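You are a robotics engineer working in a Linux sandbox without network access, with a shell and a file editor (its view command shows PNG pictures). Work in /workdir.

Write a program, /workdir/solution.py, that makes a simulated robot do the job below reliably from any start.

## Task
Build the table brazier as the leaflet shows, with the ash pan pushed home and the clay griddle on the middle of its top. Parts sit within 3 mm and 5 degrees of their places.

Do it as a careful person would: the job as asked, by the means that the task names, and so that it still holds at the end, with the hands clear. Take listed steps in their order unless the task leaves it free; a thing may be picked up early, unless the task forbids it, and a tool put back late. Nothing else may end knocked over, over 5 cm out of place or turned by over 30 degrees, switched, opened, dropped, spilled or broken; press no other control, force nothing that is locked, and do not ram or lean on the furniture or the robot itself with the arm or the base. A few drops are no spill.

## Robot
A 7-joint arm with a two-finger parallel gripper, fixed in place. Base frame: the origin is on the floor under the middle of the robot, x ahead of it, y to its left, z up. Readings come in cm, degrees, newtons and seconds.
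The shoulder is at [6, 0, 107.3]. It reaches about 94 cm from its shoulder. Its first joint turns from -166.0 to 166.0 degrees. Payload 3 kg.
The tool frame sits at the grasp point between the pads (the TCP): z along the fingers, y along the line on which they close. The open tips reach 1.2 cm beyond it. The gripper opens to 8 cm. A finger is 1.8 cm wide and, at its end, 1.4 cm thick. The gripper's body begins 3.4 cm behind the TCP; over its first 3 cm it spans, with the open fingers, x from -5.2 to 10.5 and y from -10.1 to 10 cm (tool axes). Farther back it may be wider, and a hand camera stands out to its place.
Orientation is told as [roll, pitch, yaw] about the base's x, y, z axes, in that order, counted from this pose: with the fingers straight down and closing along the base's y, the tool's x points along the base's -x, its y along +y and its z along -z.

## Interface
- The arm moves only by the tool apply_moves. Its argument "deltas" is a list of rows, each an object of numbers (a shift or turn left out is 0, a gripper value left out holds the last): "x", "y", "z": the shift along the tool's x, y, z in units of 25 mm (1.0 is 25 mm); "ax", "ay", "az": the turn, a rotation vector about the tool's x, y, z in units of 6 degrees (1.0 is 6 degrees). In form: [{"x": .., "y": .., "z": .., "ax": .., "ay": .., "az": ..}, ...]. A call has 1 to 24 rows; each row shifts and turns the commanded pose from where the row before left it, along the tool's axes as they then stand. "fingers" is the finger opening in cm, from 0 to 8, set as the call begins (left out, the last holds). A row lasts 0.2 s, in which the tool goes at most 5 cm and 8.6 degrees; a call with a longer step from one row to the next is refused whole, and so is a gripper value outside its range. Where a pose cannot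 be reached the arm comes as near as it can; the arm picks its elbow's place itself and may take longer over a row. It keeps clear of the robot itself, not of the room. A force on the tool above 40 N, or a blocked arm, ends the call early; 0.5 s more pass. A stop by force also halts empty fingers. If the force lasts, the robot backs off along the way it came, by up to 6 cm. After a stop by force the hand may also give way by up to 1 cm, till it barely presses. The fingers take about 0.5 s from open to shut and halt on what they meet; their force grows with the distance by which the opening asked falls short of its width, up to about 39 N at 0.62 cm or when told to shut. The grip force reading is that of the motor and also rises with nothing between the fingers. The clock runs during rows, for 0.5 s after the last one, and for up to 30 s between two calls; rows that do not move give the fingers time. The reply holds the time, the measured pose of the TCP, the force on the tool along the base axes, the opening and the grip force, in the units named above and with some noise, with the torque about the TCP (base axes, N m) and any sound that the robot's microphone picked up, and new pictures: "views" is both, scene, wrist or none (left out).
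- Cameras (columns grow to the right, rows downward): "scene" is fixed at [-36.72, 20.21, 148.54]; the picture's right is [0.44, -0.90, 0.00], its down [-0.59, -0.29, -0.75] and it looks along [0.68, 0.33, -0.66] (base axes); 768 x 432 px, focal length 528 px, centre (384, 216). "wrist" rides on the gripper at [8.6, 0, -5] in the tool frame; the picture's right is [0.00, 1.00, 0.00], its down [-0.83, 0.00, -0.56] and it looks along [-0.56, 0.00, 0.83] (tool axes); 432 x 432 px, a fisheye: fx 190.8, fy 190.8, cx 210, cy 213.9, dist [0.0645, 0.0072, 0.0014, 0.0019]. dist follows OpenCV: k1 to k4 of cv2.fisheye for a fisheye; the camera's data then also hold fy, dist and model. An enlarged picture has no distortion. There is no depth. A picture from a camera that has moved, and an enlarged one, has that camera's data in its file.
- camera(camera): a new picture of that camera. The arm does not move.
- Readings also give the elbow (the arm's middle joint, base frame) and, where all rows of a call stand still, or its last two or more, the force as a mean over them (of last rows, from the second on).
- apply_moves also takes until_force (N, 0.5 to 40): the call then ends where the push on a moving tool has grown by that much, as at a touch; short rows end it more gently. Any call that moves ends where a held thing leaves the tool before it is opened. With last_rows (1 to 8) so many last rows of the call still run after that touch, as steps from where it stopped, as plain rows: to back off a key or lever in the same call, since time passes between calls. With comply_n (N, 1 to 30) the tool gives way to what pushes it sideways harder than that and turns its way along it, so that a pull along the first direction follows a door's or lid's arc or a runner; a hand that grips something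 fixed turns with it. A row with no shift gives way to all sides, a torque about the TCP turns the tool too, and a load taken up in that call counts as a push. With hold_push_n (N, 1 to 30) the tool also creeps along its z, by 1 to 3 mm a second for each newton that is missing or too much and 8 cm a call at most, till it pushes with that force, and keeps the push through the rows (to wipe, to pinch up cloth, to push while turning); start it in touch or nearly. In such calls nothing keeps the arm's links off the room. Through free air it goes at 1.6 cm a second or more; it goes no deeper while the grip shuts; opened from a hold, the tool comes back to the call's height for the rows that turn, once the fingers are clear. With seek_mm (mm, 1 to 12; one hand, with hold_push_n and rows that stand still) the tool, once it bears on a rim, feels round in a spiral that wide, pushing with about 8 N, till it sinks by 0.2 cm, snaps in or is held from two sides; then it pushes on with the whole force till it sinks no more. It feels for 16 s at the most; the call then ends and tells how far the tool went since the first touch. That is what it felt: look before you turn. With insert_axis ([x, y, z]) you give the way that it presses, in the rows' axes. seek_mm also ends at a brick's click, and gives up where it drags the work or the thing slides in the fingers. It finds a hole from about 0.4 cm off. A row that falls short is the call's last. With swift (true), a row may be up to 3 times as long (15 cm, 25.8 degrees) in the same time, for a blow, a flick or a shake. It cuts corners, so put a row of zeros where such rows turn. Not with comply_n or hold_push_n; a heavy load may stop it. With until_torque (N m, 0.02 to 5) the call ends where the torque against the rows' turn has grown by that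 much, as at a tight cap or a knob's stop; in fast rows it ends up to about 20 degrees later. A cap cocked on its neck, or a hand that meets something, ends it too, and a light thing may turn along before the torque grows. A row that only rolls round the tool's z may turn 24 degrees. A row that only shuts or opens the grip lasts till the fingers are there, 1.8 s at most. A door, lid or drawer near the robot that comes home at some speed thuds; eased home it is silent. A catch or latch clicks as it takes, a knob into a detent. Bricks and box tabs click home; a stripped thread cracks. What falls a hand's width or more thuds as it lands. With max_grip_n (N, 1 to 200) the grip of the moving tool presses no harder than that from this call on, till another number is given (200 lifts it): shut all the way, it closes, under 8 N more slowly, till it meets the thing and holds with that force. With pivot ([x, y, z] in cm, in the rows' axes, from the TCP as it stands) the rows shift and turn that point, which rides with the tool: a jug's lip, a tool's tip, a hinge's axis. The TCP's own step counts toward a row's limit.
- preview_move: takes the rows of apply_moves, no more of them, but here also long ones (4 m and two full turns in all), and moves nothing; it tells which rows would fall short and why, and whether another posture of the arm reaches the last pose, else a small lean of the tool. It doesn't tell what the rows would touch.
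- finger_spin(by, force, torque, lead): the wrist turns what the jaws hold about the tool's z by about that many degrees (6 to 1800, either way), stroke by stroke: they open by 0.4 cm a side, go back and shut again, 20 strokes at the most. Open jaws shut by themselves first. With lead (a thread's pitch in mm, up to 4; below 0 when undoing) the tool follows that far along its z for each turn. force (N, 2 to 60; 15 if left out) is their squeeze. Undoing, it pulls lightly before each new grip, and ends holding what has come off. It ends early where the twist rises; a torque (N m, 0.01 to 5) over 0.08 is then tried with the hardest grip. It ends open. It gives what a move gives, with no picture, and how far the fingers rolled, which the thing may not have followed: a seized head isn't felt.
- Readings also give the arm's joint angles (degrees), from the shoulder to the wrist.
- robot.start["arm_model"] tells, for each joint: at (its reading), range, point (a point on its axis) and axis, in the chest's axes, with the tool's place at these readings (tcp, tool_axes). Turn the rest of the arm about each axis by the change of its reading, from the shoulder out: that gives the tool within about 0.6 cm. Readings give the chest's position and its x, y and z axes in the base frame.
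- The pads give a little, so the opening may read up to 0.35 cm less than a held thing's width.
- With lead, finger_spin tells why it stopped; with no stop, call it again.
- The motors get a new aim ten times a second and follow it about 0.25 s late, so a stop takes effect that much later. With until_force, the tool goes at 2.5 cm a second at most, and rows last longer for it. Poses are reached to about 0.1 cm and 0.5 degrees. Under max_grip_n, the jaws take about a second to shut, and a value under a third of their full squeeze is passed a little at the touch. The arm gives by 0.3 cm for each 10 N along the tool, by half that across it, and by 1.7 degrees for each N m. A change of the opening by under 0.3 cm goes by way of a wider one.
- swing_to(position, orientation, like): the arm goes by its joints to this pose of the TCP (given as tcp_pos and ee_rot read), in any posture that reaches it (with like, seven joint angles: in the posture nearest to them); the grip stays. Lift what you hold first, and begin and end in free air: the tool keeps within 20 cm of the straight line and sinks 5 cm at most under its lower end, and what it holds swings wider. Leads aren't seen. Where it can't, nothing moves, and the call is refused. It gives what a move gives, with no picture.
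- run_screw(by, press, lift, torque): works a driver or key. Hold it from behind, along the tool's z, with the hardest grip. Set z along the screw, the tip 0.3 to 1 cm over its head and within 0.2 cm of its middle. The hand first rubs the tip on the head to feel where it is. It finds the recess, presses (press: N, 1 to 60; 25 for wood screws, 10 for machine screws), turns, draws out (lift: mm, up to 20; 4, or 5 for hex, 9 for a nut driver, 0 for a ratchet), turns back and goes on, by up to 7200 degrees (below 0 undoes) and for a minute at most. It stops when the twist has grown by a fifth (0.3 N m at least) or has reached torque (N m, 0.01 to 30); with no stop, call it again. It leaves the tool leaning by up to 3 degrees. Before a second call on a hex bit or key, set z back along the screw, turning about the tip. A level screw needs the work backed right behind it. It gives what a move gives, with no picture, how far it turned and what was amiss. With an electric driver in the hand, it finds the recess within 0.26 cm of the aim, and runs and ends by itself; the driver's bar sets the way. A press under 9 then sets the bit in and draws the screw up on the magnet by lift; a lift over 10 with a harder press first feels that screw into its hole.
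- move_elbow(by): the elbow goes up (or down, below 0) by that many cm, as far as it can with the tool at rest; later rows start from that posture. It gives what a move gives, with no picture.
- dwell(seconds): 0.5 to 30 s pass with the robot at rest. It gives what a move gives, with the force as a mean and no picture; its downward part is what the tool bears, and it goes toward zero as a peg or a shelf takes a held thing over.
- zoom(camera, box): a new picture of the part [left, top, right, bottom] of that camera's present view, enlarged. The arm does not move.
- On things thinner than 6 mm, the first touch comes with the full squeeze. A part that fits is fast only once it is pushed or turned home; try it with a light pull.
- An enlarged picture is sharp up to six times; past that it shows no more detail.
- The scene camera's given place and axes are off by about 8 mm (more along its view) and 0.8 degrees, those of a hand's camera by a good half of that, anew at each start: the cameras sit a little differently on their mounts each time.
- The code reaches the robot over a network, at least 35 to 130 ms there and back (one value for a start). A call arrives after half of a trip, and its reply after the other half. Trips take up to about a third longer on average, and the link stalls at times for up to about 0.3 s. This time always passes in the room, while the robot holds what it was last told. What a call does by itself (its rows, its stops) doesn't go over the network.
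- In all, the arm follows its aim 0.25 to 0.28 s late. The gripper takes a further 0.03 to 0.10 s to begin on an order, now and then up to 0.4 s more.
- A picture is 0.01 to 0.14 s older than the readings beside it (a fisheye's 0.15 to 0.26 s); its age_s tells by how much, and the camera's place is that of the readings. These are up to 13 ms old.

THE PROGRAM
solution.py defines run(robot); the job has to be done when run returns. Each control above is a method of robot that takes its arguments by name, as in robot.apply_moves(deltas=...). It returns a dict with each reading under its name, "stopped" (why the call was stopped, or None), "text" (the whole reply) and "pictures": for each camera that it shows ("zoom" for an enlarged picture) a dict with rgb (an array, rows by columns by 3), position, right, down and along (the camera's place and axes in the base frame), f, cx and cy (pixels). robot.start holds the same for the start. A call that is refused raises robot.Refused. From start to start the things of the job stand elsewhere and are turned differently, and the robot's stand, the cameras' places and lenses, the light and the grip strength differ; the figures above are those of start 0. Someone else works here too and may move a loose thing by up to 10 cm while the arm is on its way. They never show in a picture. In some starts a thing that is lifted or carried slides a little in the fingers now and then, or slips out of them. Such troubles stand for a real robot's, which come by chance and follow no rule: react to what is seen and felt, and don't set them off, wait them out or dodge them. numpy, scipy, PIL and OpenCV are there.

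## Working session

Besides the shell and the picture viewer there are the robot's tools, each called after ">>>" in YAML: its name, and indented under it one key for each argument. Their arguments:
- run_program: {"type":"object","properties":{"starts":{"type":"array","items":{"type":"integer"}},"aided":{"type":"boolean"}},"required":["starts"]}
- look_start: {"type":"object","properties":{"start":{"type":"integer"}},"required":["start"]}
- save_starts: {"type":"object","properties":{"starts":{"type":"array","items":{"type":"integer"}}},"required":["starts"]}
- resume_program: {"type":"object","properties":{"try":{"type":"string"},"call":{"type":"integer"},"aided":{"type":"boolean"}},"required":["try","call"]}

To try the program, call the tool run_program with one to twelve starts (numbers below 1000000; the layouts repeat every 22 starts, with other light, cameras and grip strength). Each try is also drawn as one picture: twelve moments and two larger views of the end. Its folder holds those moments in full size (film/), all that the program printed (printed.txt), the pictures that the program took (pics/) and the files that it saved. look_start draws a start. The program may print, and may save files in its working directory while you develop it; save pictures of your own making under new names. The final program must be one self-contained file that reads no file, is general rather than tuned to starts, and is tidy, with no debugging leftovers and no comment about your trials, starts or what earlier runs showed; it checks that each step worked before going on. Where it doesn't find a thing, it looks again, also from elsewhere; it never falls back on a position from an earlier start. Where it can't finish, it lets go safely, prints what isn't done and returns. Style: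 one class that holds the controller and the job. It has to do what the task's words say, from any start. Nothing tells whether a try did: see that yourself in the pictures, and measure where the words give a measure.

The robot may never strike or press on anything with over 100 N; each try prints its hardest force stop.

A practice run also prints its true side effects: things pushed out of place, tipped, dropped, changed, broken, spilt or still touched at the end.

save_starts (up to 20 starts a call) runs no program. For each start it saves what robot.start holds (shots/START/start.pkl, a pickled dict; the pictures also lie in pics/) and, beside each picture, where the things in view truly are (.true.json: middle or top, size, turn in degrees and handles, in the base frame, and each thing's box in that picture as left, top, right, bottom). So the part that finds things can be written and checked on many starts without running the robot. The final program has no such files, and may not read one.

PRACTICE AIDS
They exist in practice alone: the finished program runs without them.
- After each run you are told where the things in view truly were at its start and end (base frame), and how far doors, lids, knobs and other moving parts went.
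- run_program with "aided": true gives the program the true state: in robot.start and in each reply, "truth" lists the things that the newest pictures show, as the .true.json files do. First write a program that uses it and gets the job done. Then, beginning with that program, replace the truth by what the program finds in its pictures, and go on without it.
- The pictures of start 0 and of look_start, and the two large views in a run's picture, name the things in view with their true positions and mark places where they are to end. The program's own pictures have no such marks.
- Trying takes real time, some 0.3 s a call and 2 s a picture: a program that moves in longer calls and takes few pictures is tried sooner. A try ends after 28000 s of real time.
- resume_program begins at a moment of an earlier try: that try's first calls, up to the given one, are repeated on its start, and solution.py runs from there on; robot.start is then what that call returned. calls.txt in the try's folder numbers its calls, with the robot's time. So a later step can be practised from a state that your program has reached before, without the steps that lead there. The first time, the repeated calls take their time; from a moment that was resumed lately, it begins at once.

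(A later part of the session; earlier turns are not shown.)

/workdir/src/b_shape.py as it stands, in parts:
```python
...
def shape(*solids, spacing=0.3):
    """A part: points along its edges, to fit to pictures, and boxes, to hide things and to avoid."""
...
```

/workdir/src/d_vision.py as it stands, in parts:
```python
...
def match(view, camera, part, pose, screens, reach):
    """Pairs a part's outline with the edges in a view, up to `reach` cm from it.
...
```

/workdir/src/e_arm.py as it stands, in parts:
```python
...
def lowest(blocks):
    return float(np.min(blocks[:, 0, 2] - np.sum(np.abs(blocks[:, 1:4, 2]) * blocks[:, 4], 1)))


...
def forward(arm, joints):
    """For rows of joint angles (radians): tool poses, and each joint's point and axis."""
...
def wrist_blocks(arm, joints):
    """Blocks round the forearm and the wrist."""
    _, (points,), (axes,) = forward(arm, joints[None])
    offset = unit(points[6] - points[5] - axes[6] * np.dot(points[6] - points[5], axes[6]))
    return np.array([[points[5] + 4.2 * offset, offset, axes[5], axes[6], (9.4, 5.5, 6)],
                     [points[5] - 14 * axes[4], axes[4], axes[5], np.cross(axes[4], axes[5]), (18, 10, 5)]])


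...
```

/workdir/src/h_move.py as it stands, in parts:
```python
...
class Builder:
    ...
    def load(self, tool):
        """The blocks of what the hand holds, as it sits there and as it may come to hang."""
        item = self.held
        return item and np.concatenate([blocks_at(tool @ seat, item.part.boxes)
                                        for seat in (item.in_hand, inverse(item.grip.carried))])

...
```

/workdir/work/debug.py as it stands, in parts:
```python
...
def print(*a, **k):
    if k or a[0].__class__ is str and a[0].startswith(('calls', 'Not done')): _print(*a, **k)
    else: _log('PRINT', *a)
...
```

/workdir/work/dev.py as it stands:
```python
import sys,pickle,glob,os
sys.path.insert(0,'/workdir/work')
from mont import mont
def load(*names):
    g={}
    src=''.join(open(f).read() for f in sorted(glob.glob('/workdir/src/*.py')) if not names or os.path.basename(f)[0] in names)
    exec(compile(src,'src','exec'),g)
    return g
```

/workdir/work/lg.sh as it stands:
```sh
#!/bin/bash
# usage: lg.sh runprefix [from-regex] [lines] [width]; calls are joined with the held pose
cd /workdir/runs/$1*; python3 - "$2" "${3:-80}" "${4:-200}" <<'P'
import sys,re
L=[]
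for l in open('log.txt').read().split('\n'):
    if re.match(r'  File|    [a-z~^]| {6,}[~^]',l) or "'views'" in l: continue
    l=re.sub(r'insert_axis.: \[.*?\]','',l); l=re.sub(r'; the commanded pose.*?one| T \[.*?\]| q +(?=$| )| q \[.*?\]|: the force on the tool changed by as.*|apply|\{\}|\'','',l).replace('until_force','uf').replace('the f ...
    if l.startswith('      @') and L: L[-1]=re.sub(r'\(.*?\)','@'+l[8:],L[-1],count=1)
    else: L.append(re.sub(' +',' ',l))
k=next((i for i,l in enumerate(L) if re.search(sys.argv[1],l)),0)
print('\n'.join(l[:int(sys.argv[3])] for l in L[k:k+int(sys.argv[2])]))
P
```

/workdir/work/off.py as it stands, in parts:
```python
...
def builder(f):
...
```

```bash
cd /workdir/work; grep -n "above\|40 N\|40" ../runs/079_start553/log.txt | grep -i "stop" | cut -c1-330 | head -5; cat ../runs/079_start553/printed.txt | tail -8; echo; ./lg.sh 079_start555 'INSTALL griddle' 95 190
```

```text
381:   #261 t527.6 apply9 {'until_force': 4} (0.16 -13.69 3.34 | 0.0 -0.7 90.4) F [-0.7, 0.0, 0.6] T [-0.05, -0.09, 0.0] w 1.37 45.2 q [40, 20, 17, 151, -32, 10, -2] stopped in row 8: the force on the tool changed by as much as was asked; the commanded pose now lies on the row's line, as far along as the tool got 
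411:   #283 t582.1 apply11 {'until_force': 4} (30.30 10.66 1.66 | -0.3 0.1 90.2) F [0.5, 0.5, 0.0] T [-0.03, 0.0, -0.04] w 0.0 34.7 q [40, 71, 23, 55, -26, 58, -29] stopped in row 9: the force on the tool changed by as much as was asked; the commanded pose now lies on the row's line, as far along as the tool got 
469:   #326 t661.5 apply4 {'fingers': 0.0} (-29.12 11.88 1.54 | 0.1 0.1 90.0) F [0.04, -0.04, 2.13] T [-0.05, 0.39, 0.14] w 2.41 44.9 q  stopped in row 1: the force on the tool passed its limit at 40 N (the readings are from after the stop); the commanded pose is now the measured one 
calls 371 t 748.0 real 938 cpu 146

INSTALL griddle call 298 cpu 138
ROUND call 298
 #299 t596.0 8 (-21.50 -6.70 14.66 | -0.1 -5.1 8.3) F [-0.3, 0.2, -0.7] w 4.19 0.0 
REMEASURE griddle True (-20.62 -6.53 0.13 | -0.0 -0.0 20.1) change (-0.06 -0.02 0.00 | -0.0 -0.0 -0.5) d043_re_griddle
TAKE griddle (-7.68 0.00 2.60 | 0.0 -0.0 -90.0) open 2.65 scoop 0 short 0.0
 #302 t604.4 24 {fingers: 2.65} (-26.06 -8.16 10.69 | 0.1 0.9 -167.7) F [-0.4, 0.3, -0.6] w 2.7 0.0 
 #303 t607.5 13 {fingers: 2.65} (-27.85 -9.19 8.70 | 0.1 0.2 -69.7) F [0.4, -0.1, -0.5] w 2.7 0.0 
 #304 t608.8 move_0 {by: 1.29} (-27.95 -9.22 8.66 | 0.1 0.2 -69.8) F [-0.1, 0.8, -1.3] w 2.7 0.0 
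REMEASURE griddle True (-20.62 -6.54 0.13 | -0.0 -0.0 20.4) change (-0.00 -0.00 0.00 | -0.0 -0.0 0.2) d044_re_griddle
 #307 t611.7 3 {uf: 6} (-27.74 -9.25 5.24 | 0.2 0.2 -69.8) F [0.3, 0.9, -0.2] w 2.7 0.1
 #308 t613.7 7 {uf: 5} (-27.75 -9.27 2.71 | 0.2 0.2 -69.8) F [0.8, -0.4, 0.8] w 2.7 0.0 
 #309 t615.2 4 {fingers: 0.0} (-27.69 -9.22 2.71 | 0.1 0.0 -69.8) F [-0.38, -0.44, 0.36] w 0.98 32.0
 #310 t617.2 7 {uf: 15} @(-20.63 -6.67 3.02 | -0.1 0.2 20.2) F [-0.7, 0.4, -2.6] w 0.98 32.2 
 #311 t618.4 3 (-27.80 -9.34 5.63 | -0.1 -0.1 -69.8) F [-0.01, 0.06, -2.31] w 0.98 31.9
SIGHT griddle base (0.00 0.00 0.00 | 0.0 0.0 0.0) item (-20.65 -6.54 3.13 | 0.0 0.6 21.2) from grip (-0.07 0.04 -0.15 | 0.5 0.1 -1.1) [0.76/123] d045_sight_griddle
 #313 t623.7 16 (-7.57 0.02 16.76 | 0.5 0.1 -91.1) F [0.2, -1.0, -2.3] w 0.98 32.3 
 BASE (-0.09 0.20 0.00 | -0.0 -0.0 -0.2) 0.35/556
SIGHT griddle base (-0.09 0.20 0.00 | -0.0 -0.0 -0.2) item (0.14 -0.19 14.30 | 0.2 -0.2 0.3) from grip (-0.11 0.03 -0.11 | 0.4 0.2 -1.3) [0.74/124, 0.81/124, 0.44/124] d046_sight_griddle
 #317 t635.1 3 {uf: 6} @(-0.02 0.10 13.54 | -0.1 -0.3 0.3) F [-0.2, -0.2, -2.2] w 0.98 32.3
 #318 t635.9 1 {uf: 6} @(0.02 -0.04 13.51 | -0.1 0.1 -0.2) F [0.6, 0.1, -1.8] w 0.98 31.8
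 #319 t637.5 11 {uf: 4} @(-0.07 0.00 13.26 | -0.1 0.0 -0.2) F [0.7, 0.4, -1.6] w 0.98 32.2 STOP 6
 #320 t638.9 3 {fingers: 2.65} (-7.71 0.06 15.75 | 0.3 -0.3 -91.4) F [0.09, -0.15, -0.39] w 2.72 0.1
 #321 t641.8 5 {uf: 10} (-7.77 -0.01 21.48 | 0.3 -0.2 -91.4) F [0.4, 0.4, -0.9] w 2.72 0.1
ROUND call 321
 #322 t647.5 24 (-2.99 0.24 25.24 | -3.5 0.7 83.2) F [0.1, -0.6, -1.0] w 2.72 0.1 
 #323 t650.7 13 (-0.71 0.24 27.56 | -0.1 -4.8 -15.3) F [1.3, -0.2, -0.2] w 2.72 0.1 
 BASE (-0.01 -0.21 0.01 | 0.0 0.0 0.3) 0.52/436
REMEASURE griddle True (0.04 0.20 13.11 | 0.1 -0.4 -1.4) change (0.04 0.20 0.11 | 0.1 -0.4 -1.4) d047_re_griddle
 #326 t654.2 9 (-3.04 -2.85 26.95 | 0.1 -19.9 44.6) F [0.0, 0.0, 0.6] w 2.72 0.1 
 BASE (0.01 -0.00 0.01 | -0.0 0.0 0.1) 0.58/1193
REMEASURE griddle True (0.04 0.21 13.11 | -0.1 -0.0 -1.9) change (0.01 0.01 -0.00 | -0.1 0.4 -0.5) d048_re_griddle
TAKE griddle (-7.68 0.00 2.60 | 0.0 -0.0 -90.0) open 2.65 scoop 0 short 0.0
 #329 t663.4 24 {fingers: 2.65} (-6.57 -0.11 22.81 | 0.1 3.8 -134.1) F [0.2, -0.4, 0.7] w 2.72 0.1 
 #330 t665.1 6 {fingers: 2.65} (-7.60 0.43 21.70 | 0.1 0.0 -91.6) F [-0.1, 0.6, -0.3] w 2.72 0.0
REMEASURE griddle True (0.03 0.21 13.11 | -0.1 -0.1 -1.7) change (-0.01 -0.00 -0.00 | -0.0 -0.0 0.2) d049_re_griddle
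 #333 t668.1 3 {uf: 6} (-7.55 0.32 18.26 | 0.1 0.0 -91.7) F [0.0, -0.6, 0.6] w 2.72 0.0
 #334 t670.0 7 {uf: 5} (-7.58 0.39 15.75 | 0.1 0.0 -91.7) F [0.4, 0.4, 0.0] w 2.72 0.0 
 #335 t671.6 4 {fingers: 0.0} (-7.56 0.39 15.76 | 0.1 0.0 -91.7) F [-0.07, 0.15, 0.37] w 0.97 32.5
 #336 t672.8 3 {uf: 15} @(0.02 0.17 14.27 | -0.0 -0.2 -1.8) F [0.2, 0.4, -2.8] w 0.97 32.2
 #337 t674.0 3 (-7.63 0.35 16.87 | 0.2 0.1 -91.7) F [0.27, -0.09, -2.59] w 0.97 32.1
SIGHT griddle base (-0.00 0.00 0.00 | 0.0 0.0 0.0) item (0.02 0.18 14.28 | 0.2 0.2 -1.9) from grip (0.03 0.04 -0.02 | 0.3 0.1 0.1) [0.74/125] d050_sight_griddle
 #339 t676.2 2 (-7.62 -0.01 16.82 | 0.2 -0.5 -89.9) F [0.7, -0.3, -2.1] w 0.97 32.0
 BASE (8.33 -7.74 -0.00 | 0.0 0.0 0.8) 0.58/50
SIGHT griddle base (8.33 -7.74 -0.00 | 0.0 0.0 0.8) item (-8.19 7.92 14.21 | -0.4 0.1 0.3) from grip (-0.11 0.06 -0.01 | 0.3 0.0 -1.0) [0.74/118, 0.75/118] d051_sight_griddle
 #343 t690.5 24 {uf: 6} (-8.96 1.24 16.09 | 0.3 0.0 -90.8) F [0.4, -0.8, -1.9] w 0.97 32.0 
 #344 t692.1 5 {uf: 6} @(0.19 -0.04 13.38 | 0.1 0.1 0.3) F [0.5, -0.3, -2.8] w 0.97 31.9
 #345 t692.9 1 {uf: 6} @(0.09 0.04 13.52 | 0.1 -0.0 0.4) F [0.4, -0.8, -2.1] w 0.97 32.2
 #346 t693.6 1 {uf: 6} @(-0.02 -0.05 13.53 | 0.1 -0.0 0.3) F [-0.1, 0.6, -2.9] w 0.97 31.9
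 #347 t694.4 1 {uf: 6} @(-0.01 -0.04 13.45 | 0.1 -0.0 0.3) F [-0.4, 0.2, -3.4] w 0.97 32.0
 #348 t697.0 10 {uf: 4} @(-0.10 -0.02 12.54 | -0.0 0.1 0.3) F [-0.3, 0.2, -2.9] w 0.97 31.7 
 #349 t697.8 1 {uf: 4} @(-0.09 -0.01 12.57 | 0.1 -0.0 0.3) F [0.1, -0.2, -3.1] w 0.97 32.1
 #350 t698.5 1 {uf: 4} @(-0.11 0.00 12.52 | 0.1 -0.0 0.3) F [-0.2, -0.3, -2.2] w 0.97 31.9
RAISE in advance the griddle does not come to rest where it should
PRINT the griddle does not come to rest where it should
 #351 t699.3 1 {uf: 15} @(-0.12 -0.01 12.52 | 0.1 -0.0 0.3) F [-0.15, -0.1, -2.26] w 0.97 32.6
 #352 t701.1 6 (-15.68 8.26 19.72 | 0.4 -0.2 -92.4) F [-0.3, 1.0, -2.2] w 0.97 31.8
 #353 t701.9 1 {uf: 6} @(-8.09 8.09 17.07 | -0.1 0.3 -1.8) F [-0.2, 0.0, -3.3] w 0.97 31.5
 #354 t702.7 1 {uf: 6} @(-8.00 8.09 17.10 | 0.3 0.3 -1.3) F [-0.2, -0.4, -2.4] w 0.97 31.9
 #355 t703.4 1 {uf: 6} @(-8.18 8.09 17.13 | 0.3 0.3 -1.3) F [0.7, -0.2, -2.5] w 0.97 32.3
 #356 t704.2 1 {uf: 6} @(-8.17 8.09 17.13 | 0.3 0.3 -1.3) F [-0.4, 0.0, -2.9] w 0.97 32.1
 #357 t705.0 1 {uf: 6} @(-8.04 8.09 17.14 | 0.3 0.3 -1.3) F [0.1, 0.3, -2.8] w 0.97 32.3
 #358 t705.7 1 {uf: 6} @(-8.18 8.08 17.06 | 0.3 0.3 -1.3) F [-0.2, 1.2, -2.7] w 0.97 32.0
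 #359 t706.5 1 {uf: 6} @(-8.16 8.08 17.07 | 0.3 0.3 -1.3) F [0.8, 0.3, -2.7] w 0.97 31.6
 #360 t710.2 24 {uf: 4} @(-8.14 8.14 13.18 | 0.3 0.2 -1.3) F [-0.5, -0.3, -2.0] w 0.97 32.3 STOP 16
 #361 t711.5 3 {fingers: 2.65} (-15.79 8.34 15.80 | 0.1 0.2 -92.4) F [-0.07, -0.08, -0.17] w 2.67 0.0
 #362 t714.4 5 {uf: 10} (-15.80 8.19 21.59 | 0.1 0.2 -92.4) F [-0.9, -0.4, -0.9] w 2.67 0.1
AGAIN call 362
 #363 t719.9 24 (-7.28 12.03 23.08 | 3.8 18.3 85.8) F [0.6, -0.6, 0.1] w 2.67 0.0 
 #364 t720.9 2 (-6.93 12.15 23.24 | -0.0 20.2 73.5) F [1.1, -0.7, -0.5] w 2.67 0.1
 #366 t724.6 11 (-11.99 7.72 23.35 | 0.3 -5.2 3.2) F [0.9, -0.4, 0.6] w 2.67 0.1 
 #368 t729.9 19 (-5.05 5.76 23.27 | 0.1 -5.0 144.0) F [-0.7, 0.0, -1.0] w 2.67 0.0 
 BASE (0.01 -0.00 0.00 | -0.0 0.0 0.2) 0.02/2702
REMEASURE rack True (11.50 -0.66 0.10 | 0.0 -0.0 0.1) change (0.00 -0.15 -0.00 | 0.0 0.0 -0.1) d052_re_rack
FOUND griddle 0.82 (-7.98 8.07 13.06 | -0.0 0.2 177.3) fallen True placed False d053_again
ROUND call 369
 #370 t757.6 22 (-8.81 8.35 27.73 | 0.1 -4.9 -16.7) F [0.7, 0.5, 0.0] w 2.67 0.1 
 #373 t760.9 9 (-11.03 4.93 26.78 | 0.1 -20.3 43.4) F [0.8, -0.7, 0.5] w 2.67 0.0 
REMEASURE griddle True (-7.99 8.09 13.10 | 0.1 -0.1 177.3) change (0.01 -0.02 0.04 | 0.1 -0.2 -0.0) d054_re_griddle
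TAKE griddle (7.68 0.00 2.60 | 0.0 -0.0 -90.0) open 2.65 scoop 0 short 0.0
 #376 t768.1 8 {fingers: 2.65} (-15.74 8.43 21.74 | -0.0 0.4 87.3) F [-0.3, -0.6, 0.5] w 2.67 0.1 
REMEASURE griddle True (-8.01 8.08 13.09 | 0.0 -0.0 177.1) change (0.01 0.00 -0.02 | -0.0 0.1 -0.1) d055_re_griddle
 #379 t771.1 3 {uf: 6} (-15.54 8.34 18.21 | -0.0 0.3 87.3) F [-0.6, 0.0, 0.0] w 2.67 0.0
 #380 t773.1 7 {uf: 5} (-15.67 8.48 15.78 | -0.0 0.3 87.3) F [-0.2, 0.2, 0.3] w 2.67 0.1 
 #381 t774.7 4 {fingers: 0.0} (-15.66 8.49 15.73 | -0.0 0.2 87.3) F [-0.03, -0.33, 0.11] w 0.98 31.9
 #382 t776.6 7 {uf: 15} @(-8.12 8.21 16.02 | -0.2 -0.2 177.4) F [-0.6, 0.3, -2.8] w 0.98 32.1 
 #383 t777.8 3 (-15.71 8.56 18.67 | 0.2 -0.0 87.4) F [-0.29, -0.31, -2.19] w 0.98 31.8
SIGHT griddle base (0.00 -0.00 0.00 | 0.0 0.0 0.0) item (-8.08 8.13 16.03 | 0.2 -0.7 176.5) from grip (0.02 -0.08 -0.09 | -0.5 0.2 0.8) [0.75/113] d056_sight_griddle
 #385 t781.1 6 (-7.69 -0.08 16.84 | -0.7 -0.3 90.5) F [-0.2, -0.4, -1.9] w 0.98 31.2
 BASE (-8.23 7.97 0.00 | -0.0 0.0 -1.3) 0.59/1014
SIGHT griddle base (-8.23 7.97 0.00 | -0.0 0.0 -1.3) item (8.49 -7.75 13.72 | -1.3 -0.3 -179.6) from grip (-0.08 -0.15 0.43 | -0.9 -1.1 1.4) [0.68/125, 0.73/127, 0.65/117] d057_sight_griddle
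 #389 t796.5 24 {uf: 6} (-6.34 -1.58 16.56 | -0.8 0.9 91.8) F [-0.1, 0.3, -3.2] w 0.98 31.5 
 #390 t798.0 5 {uf: 6} @(-0.11 -0.12 13.46 | 0.2 -0.0 -179.6) F [-1.1, -0.2, -1.6] w 0.98 32.1
 #391 t798.8 1 {uf: 6} @(0.07 -0.03 13.54 | -0.2 -0.0 179.9) F [-0.4, 0.1, -2.4] w 0.98 32.3
 #392 t799.6 1 {uf: 6} @(0.10 -0.01 13.54 | -0.2 0.3 -180.0) F [0.4, -0.6, -2.4] w 0.98 32.8
 #393 t800.4 1 {uf: 6} @(0.01 0.08 13.48 | -0.2 0.3 -180.0) F [0.0, 0.6, -1.7] w 0.98 32.0
```

```bash
cd /workdir/work; ./lg.sh 079_start549 '#17[4-9]' 28 260; echo; ./lg.sh 079_start549 'INSTALL griddle' 22 200
```

```text
 #174 t314.7 9 {uf: 4} (-7.89 -0.52 16.86 | -177.5 73.9 2.9) F [0.8, 1.9, -2.3] w 5.24 38.2 STOP 9
 #175 t315.9 3 {uf: 6} (-8.15 -0.47 16.42 | -178.0 71.5 2.5) F [0.0, 2.1, -3.1] w 5.24 38.5
 #176 t317.5 5 {uf: 4} @(-6.21 -0.23 9.26 | -0.5 -0.1 90.0) F [-0.4, 0.3, -2.2] w 5.24 38.1
 #177 t320.1 18 {uf: 6} @(-6.21 -0.11 6.06 | -0.5 -0.0 90.0) F [-0.6, 0.0, -2.1] w 5.24 37.8 STOP 10
 #178 t321.5 4 {comply_n: 1.5} (-8.08 -0.33 12.46 | -178.3 71.4 2.2) F [-2.91, -1.49, -1.07] w 5.24 38.3
 #179 t322.8 10 {uf: 6} @(-6.22 -0.04 5.66 | -0.6 -0.1 89.8) F [-0.8, -5.7, -0.7] w 5.24 38.0 STOP 4: the arm was blocked (hand on something outside) 
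 #180 t324.1 4 {comply_n: 1.5} (-8.10 -0.26 12.09 | -178.1 71.4 2.2) F [-0.71, -5.67, -0.85] w 5.24 38.4
 #181 t325.1 9 {uf: 6} @(-6.23 -0.02 5.62 | -0.5 -0.3 89.8) F [-1.4, -4.4, -0.9] w 5.24 37.7 STOP 2: the arm was blocked (hand on something outside) 
 #182 t326.5 4 {comply_n: 1.5} (-8.10 -0.25 12.06 | -177.6 71.5 2.7) F [-1.79, -3.49, -1.25] w 5.24 38.1
 #183 t327.5 9 {uf: 6} @(-6.24 0.02 5.61 | -0.5 -0.3 89.7) F [-0.5, -5.6, -1.6] w 5.24 38.0 STOP 2: the arm was blocked 
 #184 t328.9 4 {comply_n: 1.5} (-8.11 -0.21 12.05 | -177.5 71.5 2.6) F [-0.4, -5.39, -1.53] w 5.24 38.6
 #185 t330.0 9 {uf: 6} @(-6.20 0.03 5.57 | -0.5 -0.3 89.6) F [-1.9, -4.4, -1.2] w 5.24 38.5 STOP 3: the arm was blocked (hand on something outside) 
 #186 t331.4 4 {comply_n: 1.5} (-8.07 -0.20 12.01 | -177.6 71.5 2.5) F [0.02, -4.78, -1.72] w 5.24 38.2
 #187 t333.1 3 {fingers: 6.8} (-8.07 -0.22 12.00 | -177.6 71.5 2.6) F [-0.04, 0.12, -0.11] w 6.81 0.1
 #188 t334.2 5 {uf: 10} (-8.32 -0.14 12.04 | -176.8 71.4 3.1) F [0.8, -0.6, 0.6] w 6.81 0.1 STOP 2: the arm was blocked 
AGAIN call 188
 #189 t339.0 20 (-5.31 4.02 23.26 | -0.0 20.1 75.1) F [0.8, 0.1, 0.1] w 6.81 0.0 
 #191 t342.7 11 (-10.50 -0.59 23.37 | 0.1 -4.7 5.2) F [-0.5, 0.1, -0.5] w 6.81 0.0 
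 #193 t348.1 19 (-3.19 -2.20 23.21 | -0.2 -4.7 145.4) F [-0.4, 0.8, -1.1] w 6.81 0.0 
 BASE (0.13 -0.12 -0.02 | 0.0 -0.0 0.6) 0.61/1938
REMEASURE pot frame True (-21.92 11.58 0.03 | -0.0 0.0 90.8) change (-0.03 0.03 -0.00 | 0.0 0.0 -0.0) d022_re_pot_frame
REMEASURE griddle True (-22.21 -10.56 0.03 | 0.0 -0.0 -134.9) change (0.02 0.01 -0.00 | 0.0 -0.0 0.2) d023_re_griddle
FOUND handle wall 0.80 (-6.59 -0.03 1.78 | 0.7 -0.2 90.1) fallen False placed True d024_again
ROUND call 194
 #195 t364.8 22 (-7.61 0.08 19.36 | 0.1 -4.9 -15.3) F [0.1, -0.2, 0.0] w 6.81 0.1 
 BASE (-0.01 0.03 0.02 | -0.0 0.0 0.2) 0.80/947
REMEASURE handle wall True (-6.63 -0.03 1.97 | -0.3 -0.3 90.0) change (0.01 0.04 0.19 | -0.9 -0.1 -0.1) d025_re_handle_wall
INSTALL draught wall call 197 cpu 86

INSTALL griddle call 349 cpu 149
ROUND call 349
 #350 t666.1 9 (-23.28 -10.63 14.71 | 0.1 -5.0 0.0) F [-0.1, 0.8, 0.0] w 4.16 0.0 
REMEASURE griddle True (-22.47 -10.44 0.04 | 0.0 0.0 -135.5) change (0.03 -0.01 -0.00 | -0.0 -0.0 -0.2) d049_re_griddle
TAKE griddle (7.68 0.00 2.60 | 0.0 -0.0 -90.0) open 2.65 scoop 0 short 0.0
 #353 t673.1 18 {fingers: 2.65} (-27.94 -15.88 8.55 | -0.5 0.2 134.4) F [0.6, -0.3, 0.3] w 2.67 0.1 
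REMEASURE griddle True (-22.50 -10.43 0.03 | 0.0 0.0 -135.9) change (0.02 -0.02 -0.00 | 0.0 -0.0 -0.4) d050_re_griddle
 #356 t676.1 3 {uf: 6} (-28.00 -15.92 5.17 | -0.1 0.0 134.6) F [0.5, -0.1, 0.3] w 2.67 0.1
 #357 t678.1 7 {uf: 5} (-27.94 -15.89 2.47 | 0.4 0.0 134.6) F [0.2, -0.4, -0.3] w 2.67 0.2 
 #358 t679.7 4 {fingers: 0.0} (-27.93 -15.90 2.48 | 0.4 0.0 134.6) F [0.03, 0.03, -0.06] w 0.03 30.1
RAISE in take the fingers did not get the griddle
PRINT the fingers did not get the griddle
 #359 t681.9 6 {uf: 10, fingers: 1.53} (-28.05 -15.92 6.59 | 0.4 0.0 134.5) F [-0.1, 0.2, -0.3] w 1.5 0.0
ROUND call 359
 #360 t686.2 18 (-19.99 -10.59 14.42 | 0.1 9.9 -0.1) F [0.7, 0.0, -0.2] w 1.5 0.0 
REMEASURE griddle True (-17.53 -9.01 0.03 | -0.0 -0.0 42.6) change (-4.57 2.43 0.00 | 0.0 -0.0 178.5) d051_re_griddle
 #363 t689.8 3 (-14.94 -9.30 14.33 | 0.0 10.0 -6.0) F [0.4, 0.0, -0.1] w 1.5 0.0
REMEASURE griddle True (-17.52 -8.99 0.03 | -0.0 -0.0 42.4) change (0.01 0.01 -0.00 | 0.0 -0.0 -0.1) d052_re_griddle
TAKE griddle (-7.68 0.00 2.60 | 0.0 -0.0 90.0) open 2.65 scoop 0 short 0.0
 #366 t698.4 19 {fingers: 2.65} (-23.23 -14.25 8.68 | -0.0 -0.1 132.6) F [0.2, -0.6, 0.4] w 2.6 0.0 
REMEASURE griddle True (-17.52 -8.98 0.03 | -0.0 -0.0 42.2) change (0.01 0.00 -0.00 | 0.0 -0.0 -0.3) d053_re_griddle
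 #369 t701.5 3 {uf: 6} (-23.22 -14.22 5.13 | 0.1 -0.1 132.0) F [1.0, -0.2, -1.0] w 2.6 0.0
```

```bash
cd /workdir/runs/079_start549; grep -E "#(17[7-9]|18[0-8]) " log.txt | grep -o "#[0-9]* \|q \[[^]]*\]\|F \[[^]]*\] T \[[^]]*\]" | tr '\n' ' '; ls film pics | head -40; grep -n "CAL" log.txt; grep -l "hand on something" ../0[5-7]*/log.txt
```

```text
#177  F [-0.6, 0.0, -2.1] T [0.0, 0.02, -0.02] q [102, 53, -4, 104, -87, 108, -24] #178  F [-2.91, -1.49, -1.07] T [-0.05, -0.01, 0.33] #179  F [-0.8, -5.7, -0.7] T [0.03, -0.02, -0.02] q [102, 54, -4, 103, -86, 108, -24] #180  F [-0.71, -5.67, -0.85] T [0.02, 0.01, -0.01] #181  F [-1.4, -4.4, -0.9] T [0.01, 0.01, 0.21] q [102, 54, -4, 103, -86, 108, -24] #182  F [-1.79, -3.49, -1.25] T [0.01, 0.02, 0.03] #183  F [-0.5, -5.6, -1.6] T [0.0, 0.0, 0.0] q [102, 54, -4, 103, -86, 108, -24] #184  F [-0.4, -5.39, -1.53] T [0.0, 0.05, -0.01] #185  F [-1.9, -4.4, -1.2] T [0.01, 0.08, -0.02] q [102, 54, -4, 103, -86, 108, -24] #186  F [0.02, -4.78, -1.72] T [-0.04, 0.02, -0.03] #187  F [-0.04, 0.12, -0.11] T [-0.02, 0.01, 0.0] #188  F [0.8, -0.6, 0.6] T [0.0, -0.02, -0.05] film:
00_0s.png
01_30s.png
02_79s.png
03_109s.png
04_142s.png
05_188s.png
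06_239s.png
07_295s.png
08_369s.png
09_481s.png
10_599s.png
11_736s.png

pics:
000_scene.json
000_scene.png
000_wrist.json
000_wrist.png
002_wrist.json
002_wrist.png
005_wrist.json
005_wrist.png
006_zoom.json
006_zoom.png
008_wrist.json
008_wrist.png
009_zoom.json
009_zoom.png
012_wrist.json
012_wrist.png
013_zoom.json
013_zoom.png
015_wrist.json
015_wrist.png
016_zoom.json
016_zoom.png
019_wrist.json
019_wrist.png
021_wrist.json
11:CAL (28.50 55.59 73.98 | 0.0 0.0 -0.1) lens (-0.03 -0.01 -0.38 | -0.1 0.1 0.3) table (0.00 -18.92 -0.00 | -0.0 0.0 0.0)
../059_start507/log.txt
../079_start549/log.txt
```

```bash
cd /workdir/runs/079_start555; python3 -c "
import cv2,numpy as np
a=cv2.imread('d046_sight_griddle.jpg');b=cv2.imread('d051_sight_griddle.jpg');print(a.shape,b.shape)
w=max(a.shape[1],b.shape[1]);im=np.vstack([np.pad(i,((0,0),(0,w-i.shape[1]),(0,0))) for i in (a,b)]);cv2.imwrite('/workdir/work/v.png',cv2.resize(im,None,fx=.6,fy=.6,interpolation=cv2.INTER_AREA))"
```

```text
(648, 2448, 3) (648, 1296, 3)
```

View /workdir/work/v.png

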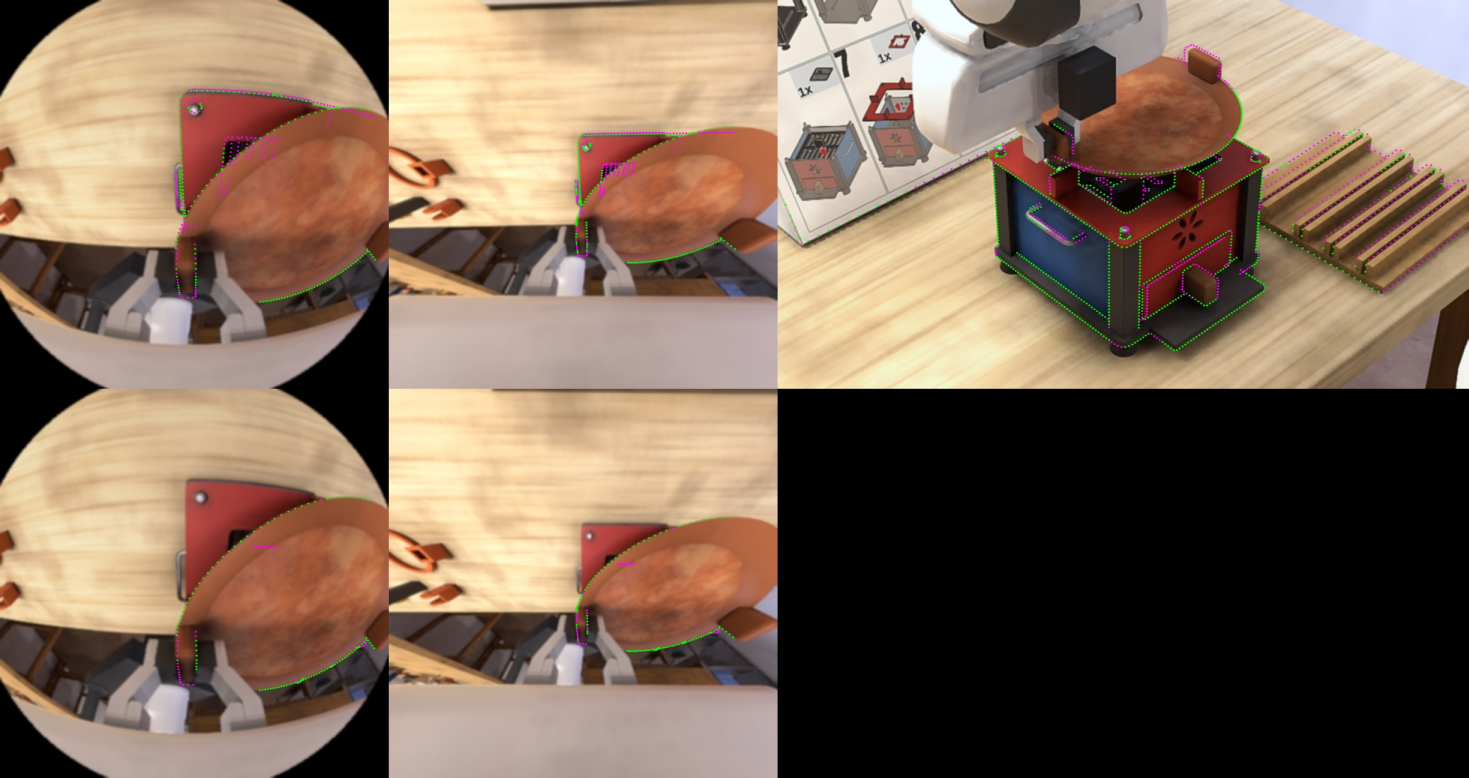

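```bash
cd /workdir/runs; python3 - <<'P'
import glob,re,numpy as np,collections
D=collections.defaultdict(list)
for f in sorted(glob.glob('0[4-7]*/log.txt')):
    L=open(f).read().split('\n')
    for i,l in enumerate(L):
        if l.startswith('   BASE'):
            n=next((x for x in L[i+1:i+6] if x.startswith(('SIGHT','REMEAS','FOUND','ROUND'))),'?')
            m=re.match(r' +BASE \((\S+) (\S+) (\S+) \| \S+ \S+ (\S+)\) (\S+)/(\d+)',l)
            k=' '.join(n.split()[:2])
            v=list(map(float,m.groups())); D[k].append(v)
            if np.hypot(v[0],v[1])>0.6: print(f[:13],k,v)
for k,v in D.items():
    v=np.array(v); d=np.hypot(v[:,0],v[:,1]); print(k,len(v),'shift med %.2f p90 %.2f'%(np.median(d),np.percentile(d,90)),'share p10 %.2f med %.2f'%(np.percentile(v[:,4],10),np.median(v[:,4])),'count p10 %d'%np.percentile(v[:,5],10))
P
```

```text
079_start555/ SIGHT griddle [8.33, -7.74, -0.0, 0.8, 0.58, 50.0]
079_start555/ SIGHT griddle [-8.23, 7.97, 0.0, -1.3, 0.59, 1014.0]
SIGHT pierced 92 shift med 0.05 p90 0.09 share p10 0.78 med 0.84 count p10 880
REMEASURE pierced 87 shift med 0.06 p90 0.11 share p10 0.76 med 0.82 count p10 508
REMEASURE draught 120 shift med 0.04 p90 0.10 share p10 0.64 med 0.73 count p10 901
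SIGHT handle 203 shift med 0.05 p90 0.10 share p10 0.61 med 0.74 count p10 606
REMEASURE handle 187 shift med 0.05 p90 0.11 share p10 0.75 med 0.82 count p10 586
REMEASURE pot 94 shift med 0.07 p90 0.14 share p10 0.61 med 0.68 count p10 996
REMEASURE rack 45 shift med 0.02 p90 0.10 share p10 0.69 med 0.81 count p10 740
SIGHT draught 89 shift med 0.05 p90 0.09 share p10 0.64 med 0.69 count p10 1460
SIGHT ash 77 shift med 0.00 p90 0.05 share p10 0.00 med 0.00 count p10 0
REMEASURE ash 172 shift med 0.05 p90 0.11 share p10 0.61 med 0.70 count p10 876
SIGHT grate 78 shift med 0.04 p90 0.08 share p10 0.61 med 0.74 count p10 580
REMEASURE grate 72 shift med 0.04 p90 0.08 share p10 0.74 med 0.79 count p10 650
SIGHT pot 100 shift med 0.05 p90 0.09 share p10 0.46 med 0.58 count p10 760
SIGHT griddle 75 shift med 0.07 p90 0.18 share p10 0.50 med 0.56 count p10 427
REMEASURE griddle 84 shift med 0.06 p90 0.11 share p10 0.49 med 0.55 count p10 294
? 6 shift med 0.05 p90 0.09 share p10 0.32 med 0.72 count p10 414
FOUND griddle 3 shift med 0.07 p90 0.14 share p10 0.72 med 0.72 count p10 1685
FOUND grate 3 shift med 0.03 p90 0.20 share p10 0.66 med 0.70 count p10 586
FOUND ash 1 shift med 0.13 p90 0.13 share p10 0.79 med 0.79 count p10 326
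```

View /workdir/runs/079_start549/film/07_295s.png

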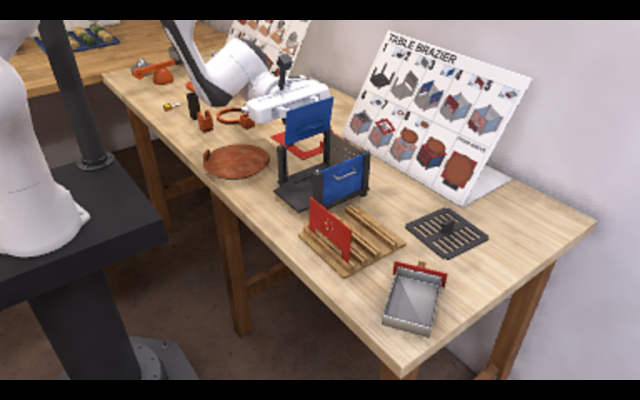

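```bash
cd /workdir/runs; grep -B3 -A2 "hand on something" 059_start507/log.txt | cut -c1-260 | head -12; grep -c blocked 0[3-7]*/log.txt | grep -v ":0"; ls 079_start549 | grep -v "^d0\|^state"; grep -n "17[89]\|18[01]" 079_start549/calls.txt | cut -c1-300 | head -5; python3 - <<'P'
import json,glob
for f in sorted(glob.glob('/workdir/shots/21/*true.json')+glob.glob('/workdir/shots/21/pics/*true.json'))[:1]:
    for t in json.load(open(f)): print(str(t)[:170])
P
```

```text
   #176 t354.9 apply6 {'until_force': 4} (-8.97 0.08 16.46 | -176.2 77.0 3.9) F [0.9, -1.3, -1.8] T [-0.03, 0.04, 0.04] w 5.12 21.5 q  stopped in row 5: the force on the tool changed by as much as was asked; the commanded pose now lies on the row's line, as fa
      @ (-6.46 0.08 9.82 | 0.2 -0.0 90.1)
   #177 t356.3 apply4 {'hold_push_n': 4, 'insert_axis': [-0.9742012244992931, 0.01608425548364256, -0.22510724313005656], 'comply_n': 1.5} (-8.97 0.04 15.94 | -175.9 76.9 4.2) F [0.47, -0.41, -2.35] T [-0.06, 0.03, 0.01] w 5.12 21.5 q   
   #178 t360.6 apply18 {'until_force': 6} (-9.07 0.06 9.74 | -175.5 76.9 4.5) F [-1.7, -3.4, -3.3] T [-0.13, 0.08, 0.01] w 5.12 21.6 q [68, 50, 26, 123, -101, 121, -12] stopped in row 18: the arm was blocked (hand on something outside); the commanded pose is n
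      @ (-6.55 0.07 3.10 | 0.1 -0.2 90.0)
   #179 t361.9 apply4 {'comply_n': 1.5} (-9.07 0.06 9.74 | -175.5 76.9 4.5) F [-0.68, -3.11, -3.46] T [-0.09, 0.04, -0.01] w 5.12 21.2 q   
   #180 t363.0 apply3 {'until_force': 6} (-9.07 0.06 9.74 | -175.1 76.9 4.9) F [-0.6, -2.2, -2.1] T [-0.04, 0.05, 0.02] w 5.12 21.6 q  stopped in row 3: the arm was blocked (hand on something outside); the commanded pose is now the measured one 
      @ (-6.55 0.08 3.10 | 0.1 -0.3 90.0)
   #181 t364.4 apply4 {'comply_n': 1.5} (-9.07 0.06 9.74 | -175.1 76.9 4.9) F [-1.23, -3.8, -3.15] T [-0.02, 0.06, 0.03] w 5.12 20.6 q   
   #182 t365.5 apply3 {'until_force': 6} (-9.08 0.06 9.73 | -175.1 76.9 4.8) F [0.7, -3.4, -3.0] T [-0.03, 0.03, -0.02] w 5.12 21.6 q  stopped in row 3: the arm was blocked (hand on something outside); the commanded pose is now the measured one 
      @ (-6.56 0.08 3.09 | 0.1 -0.3 89.9)
   #183 t366.8 apply4 {'comply_n': 1.5} (-9.08 0.07 9.73 | -175.1 76.9 4.8) F [0.5, -3.88, -3.04] T [-0.01, 0.03, 0.0] w 5.12 21.3 q   
059_start507/log.txt:5
069_start542/log.txt:9
079_start549/log.txt:5
calls.txt
film
film.png
log.txt
pics
printed.txt
solution.py
82:82 178.0 s apply_moves
83:83 179.2 s apply_moves
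84:84 180.4 s move_elbow
85:85 181.2 s apply_moves
86:86 181.2 s zoom
time_s
things
```

```bash
cd /workdir; python3 - <<'P'
import json,glob
for s in (21,1):
  for f in sorted(glob.glob(f'/workdir/shots/{s}/*true.json')+glob.glob(f'/workdir/shots/{s}/pics/*true.json'))[:1]:
    print(f)
    for t in json.load(open(f))['things']: print(str({k:v for k,v in t.items() if k in('name','centre','size','top','yaw')})[:150])
P
cd runs/079_start549; ls pics | grep png | awk -F_ '$1>=120 && $1<=196' | tr '\n' ' '
```

```text
/workdir/shots/21/pics/000_scene.true.json
{'name': 'pierced wall', 'centre': [46.0, 46.4, 79.3], 'size': [12.6, 0.2, 9.0], 'yaw': -2.0}
{'name': 'handle wall', 'centre': [47.3, 49.5, 79.3], 'size': [12.6, 3.4, 9.0], 'yaw': 178.0}
{'name': 'handle wall', 'centre': [40.7, 65.5, 75.5], 'size': [12.6, 3.4, 9.0], 'yaw': -77.0}
{'name': 'draught wall', 'centre': [45.9, 43.1, 79.3], 'size': [12.6, 0.2, 9.0], 'yaw': -2.0}
{'name': 'ash pan', 'centre': [64.5, 47.9, 75.7], 'size': [9.6, 14.8, 3.4], 'yaw': -147.0}
{'name': 'fire grate', 'centre': [56.0, 66.6, 75.5], 'size': [12.6, 12.6, 3.0], 'yaw': 85.0}
{'name': 'pot frame', 'centre': [6.6, 67.5, 75.0], 'size': [15.6, 15.6, 2.1], 'yaw': 0.0}
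{'name': 'clay griddle', 'centre': [6.1, 45.3, 75.5], 'size': [16.6, 16.3, 3.0], 'yaw': 44.0}
{'name': 'brazier base', 'centre': [28.5, 54.1, 79.9], 'size': [15.6, 18.3, 11.9], 'yaw': 0.0}
{'name': 'hinge fork', 'centre': [-15.7, 47.5, 76.8], 'size': [3.6, 3.0, 5.5], 'yaw': 0.0}
/workdir/shots/1/pics/000_scene.true.json
{'name': 'pierced wall', 'centre': [51.4, 36.1, 79.3], 'size': [12.6, 0.2, 9.0], 'yaw': -3.0}
{'name': 'handle wall', 'centre': [48.0, 56.4, 75.5], 'size': [12.6, 3.4, 9.0], 'yaw': -115.0}
{'name': 'handle wall', 'centre': [51.7, 43.9, 79.3], 'size': [12.6, 3.4, 9.0], 'yaw': -3.0}
{'name': 'draught wall', 'centre': [51.2, 32.7, 79.3], 'size': [12.6, 0.2, 9.0], 'yaw': -3.0}
{'name': 'ash pan', 'centre': [69.6, 36.3, 75.7], 'size': [9.6, 14.8, 3.4], 'yaw': -6.0}
{'name': 'fire grate', 'centre': [67.2, 59.0, 75.5], 'size': [12.6, 12.6, 3.0], 'yaw': 82.0}
{'name': 'pot frame', 'centre': [5.7, 60.2, 75.0], 'size': [15.6, 15.6, 2.1], 'yaw': -90.0}
{'name': 'clay griddle', 'centre': [13.0, 39.0, 75.5], 'size': [16.6, 16.3, 3.0], 'yaw': 20.0}
120_zoom.png 128_wrist.png 132_wrist.png 133_zoom.png 134_zoom.png 143_wrist.png 144_zoom.png 145_zoom.png 157_wrist.png 158_zoom.png 159_zoom.png 178_wrist.png 179_zoom.png 180_zoom.png 193_wrist.png 194_zoom.png 195_zoom.png 
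```

```bash
cd /workdir; sed -n '181,186p' runs/079_start549/calls.txt; cat > solution.py <<'E'
import cv2, numpy as np
def run(robot):
    print(robot.start['text'][:700])
    p = robot.camera(camera='scene')['pictures']['scene']
    cv2.imwrite('a_scene.png', p['rgb'][..., ::-1])
    r = robot.apply_moves(deltas=[{'x': 0.0}] * 3, views='wrist'); print(r['text'][:600])
    cv2.imwrite('a_wrist.png', r['pictures']['wrist']['rgb'][..., ::-1])
E
```

```text
181 325.1 s apply_moves
182 326.5 s apply_moves
183 327.5 s apply_moves
184 328.9 s apply_moves
185 330.0 s apply_moves
186 331.4 s apply_moves
```

>>> resume_program:
  try: "079_start549"
  call: 183

```text
start 549: the program ran to its end; ended at 329 s after 2 calls; force stops 0; side effects: br side1 is still touched; picture: runs/080_start549/film.png
truly, at the start (base frame, cm): pierced wall middle [46.0, 46.4, 79.3], turned -2.0 degrees; handle wall middle [47.3, 49.5, 79.3], turned 178.0 degrees; handle wall middle [40.7, 65.5, 75.5], turned -77.0 degrees; draught wall middle [45.9, 43.1, 79.3], turned -2.0 degrees; ash pan middle [64.5, 47.9, 75.7], turned -147.0 degrees; fire grate middle [56.0, 66.6, 75.5], turned 85.0 degrees; pot frame middle [6.6, 67.5, 75.0], turned 0.0 degrees; clay griddle middle [6.1, 45.3, 75.5], turned 44.0 degrees; brazier base middle [28.5, 54.1, 79.9], turned 0.0 degrees; wall rack middle [46.1, 49.2, 75.1], turned -2.0 degrees
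truly, at the end (base frame, cm): pierced wall middle [28.5, 62.2, 80.3], turned 0.0 degrees; handle wall middle [35.2, 55.6, 80.3], turned -90.0 degrees; handle wall middle [21.8, 55.7, 84.1], turned 90.0 degrees; draught wall middle [46.0, 43.4, 79.3], turned -1.0 degrees; ash pan middle [64.5, 47.9, 75.7], turned -147.0 degrees; fire grate middle [56.0, 66.6, 75.5], turned 85.0 degrees; pot frame middle [6.6, 67.5, 75.0], turned 0.0 degrees; clay griddle middle [6.1, 45.3, 75.5], turned 44.0 degrees; brazier base middle [28.5, 54.2, 79.9], turned 0.0 degrees; wall rack middle [46.1, 49.2, 75.1], turned -1.0 degrees; brazier leaflet middle [31.5, 85.4, 87.3], turned 0.0 degrees
t: 327.5
tcp_pos: [20.23, 55.76, 86.0]
ee_rot: [-177.5, 71.5, 1.5]
ft_force: [-0.5, -5.2, -1.6]
wrist_torque: [0.0, 0.03, -0.06]
grip_width: 5.22
grasp_force: 38.1
joint angles: [102.0, 54.3, -3.7, 102.6, -86.3, 108.5, -23.8]
elbow: [0.2, 30.07, 118.84]
joints allow a turn about the tool's z of: [140.0, -180.0]
the wrist leant on something, up to 28 N
chest position: [-0.0, -0.02, 107.3]
chest axes: [[1.0, 0.0, 0.0], [0.0, 1.0, 0.0003], [0.0, -0.0003, 1.0]]
stops so far: 3
stopped in row 2: the arm was blocked; the commanded pose is now the measured one
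t: 328.8
tcp_pos: [20.23, 55.76, 86.0]
ee_rot: [-177.5, 71.5, 1.5]
ft_force: [-0.6, -5.5, -2.3]
mean force: [-0.36, -5.2, -1.29]
wrist_torque: [-0.01, -0.03, -0.03]
grip_width: 5.22
grasp_force: 38.5
joint angles: [102.0, 54.3, -3.7, 102.6, -86.3, 108.5, -23.8]
elbow: [0.2, 30.07, 118.84]
joints allow a turn about the tool's z of: [140.0, -180.0]
the wrist leant on something, up to 9 N
chest position: [-0.0, -0.01, 107.3]
chest axes: [[1.0, 0.0, 0.0], [0.0, 1.0, 0.0002], [0.0, -0.0002, 1.0]]
stops so far: 3
```

```bash
cd /workdir/runs/080_start549; python3 -c "
import cv2,numpy as np
a=cv2.imread('a_scene.png');b=cv2.imread('a_wrist.png');cv2.imwrite('/workdir/work/v.png',cv2.resize(np.hstack([a,b]),None,fx=1.4,fy=1.4,interpolation=cv2.INTER_CUBIC))"
```

```text
(no output)
```

View /workdir/work/v.png

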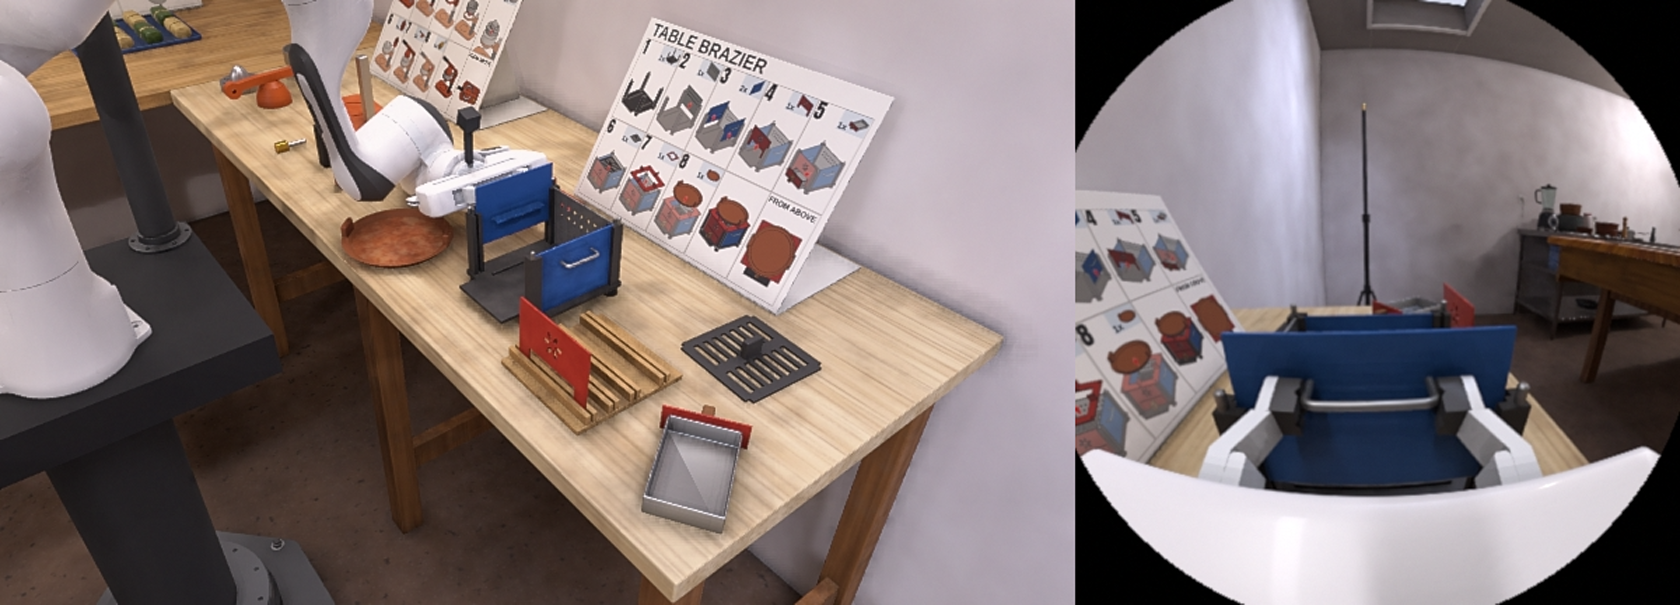

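```bash
cd /workdir/work; cat > t5.py <<'E'
from off import *
import json
b,_=builder('/workdir/runs/079_start549/state78.pkl')
for q in ([102.0, 54.3, -3.7, 102.6, -86.3, 108.5, -23.8],[68, 50, 26, 123, -101, 121, -12]):
    q=np.radians(q); T,P,A=forward(b.arm,q[None]); print(T[0][:3,3].round(1)); print(P[0][3:].round(1),A[0][4:].round(2))
    W=wrist_blocks(b.arm,q); print('lowest',[round(lowest(w[None]),1) for w in W])
q=np.radians([102.0, 54.3, -3.7, 102.6, -86.3, 108.5, -23.8]); W=wrist_blocks(b.arm,q)
import cv2
im=cv2.imread('/workdir/runs/080_start549/a_scene.png'); im=cv2.resize(im,None,fx=3,fy=3,interpolation=cv2.INTER_CUBIC)
j=json.load(open('/workdir/runs/079_start549/pics/000_scene.json'))
def px(p):
    d=np.array(p)-j['position']; return (int(3*(j['cx']+j['f']*(d@j['right'])/(d@j['along']))),int(3*(j['cy']+j['f']*(d@j['down'])/(d@j['along']))))
for w in W:
    C={s:w[0]+sum(s[k]*w[1+k]*w[4][k] for k in range(3)) for s in product((1,-1),repeat=3)}
    for s in C:
        for k in range(3):
            if s[k]>0: t=list(s);t[k]=-1; cv2.line(im,px(C[s]),px(C[tuple(t)]),(0,255,0),1,cv2.LINE_AA)
cv2.imwrite('v.png',im[0:750,350:1400])
E
python3 t5.py; python3 - <<'P'
import json
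for f in ('scene','wrist'):
  for t in json.load(open(f'/workdir/shots/21/pics/000_{f}.true.json'))['things'][9:]: print(str({k:v for k,v in t.items() if k in('name','centre','size','top','yaw')})[:150])
P
```

```text
[20.2 55.7 86. ]
[[  0.2  29.9 119. ]
 [ -2.   52.5  87. ]
 [ -2.   52.5  87. ]
 [ 10.7  55.9  82.8]] [[-0.02  0.4  -0.92]
 [ 0.11 -0.91 -0.4 ]
 [ 0.95 -0.02  0.32]]
lowest [71.2, 79.3]
[24.6 45.8 83.9]
[[ 13.5  28.2 121.9]
 [  2.5  43.9  87.7]
 [  2.5  43.9  87.7]
 [ 14.9  45.9  81.7]] [[-0.32  0.2  -0.93]
 [ 0.04 -0.97 -0.23]
 [ 0.98 -0.01  0.22]]
lowest [72.2, 80.2]
{'name': 'hinge fork', 'centre': [-15.7, 47.5, 76.8], 'size': [3.6, 3.0, 5.5], 'yaw': 0.0}
{'name': 'hinge fork', 'centre': [-15.7, 47.5, 76.8], 'size': [3.6, 3.0, 5.5], 'yaw': 0.0}
```

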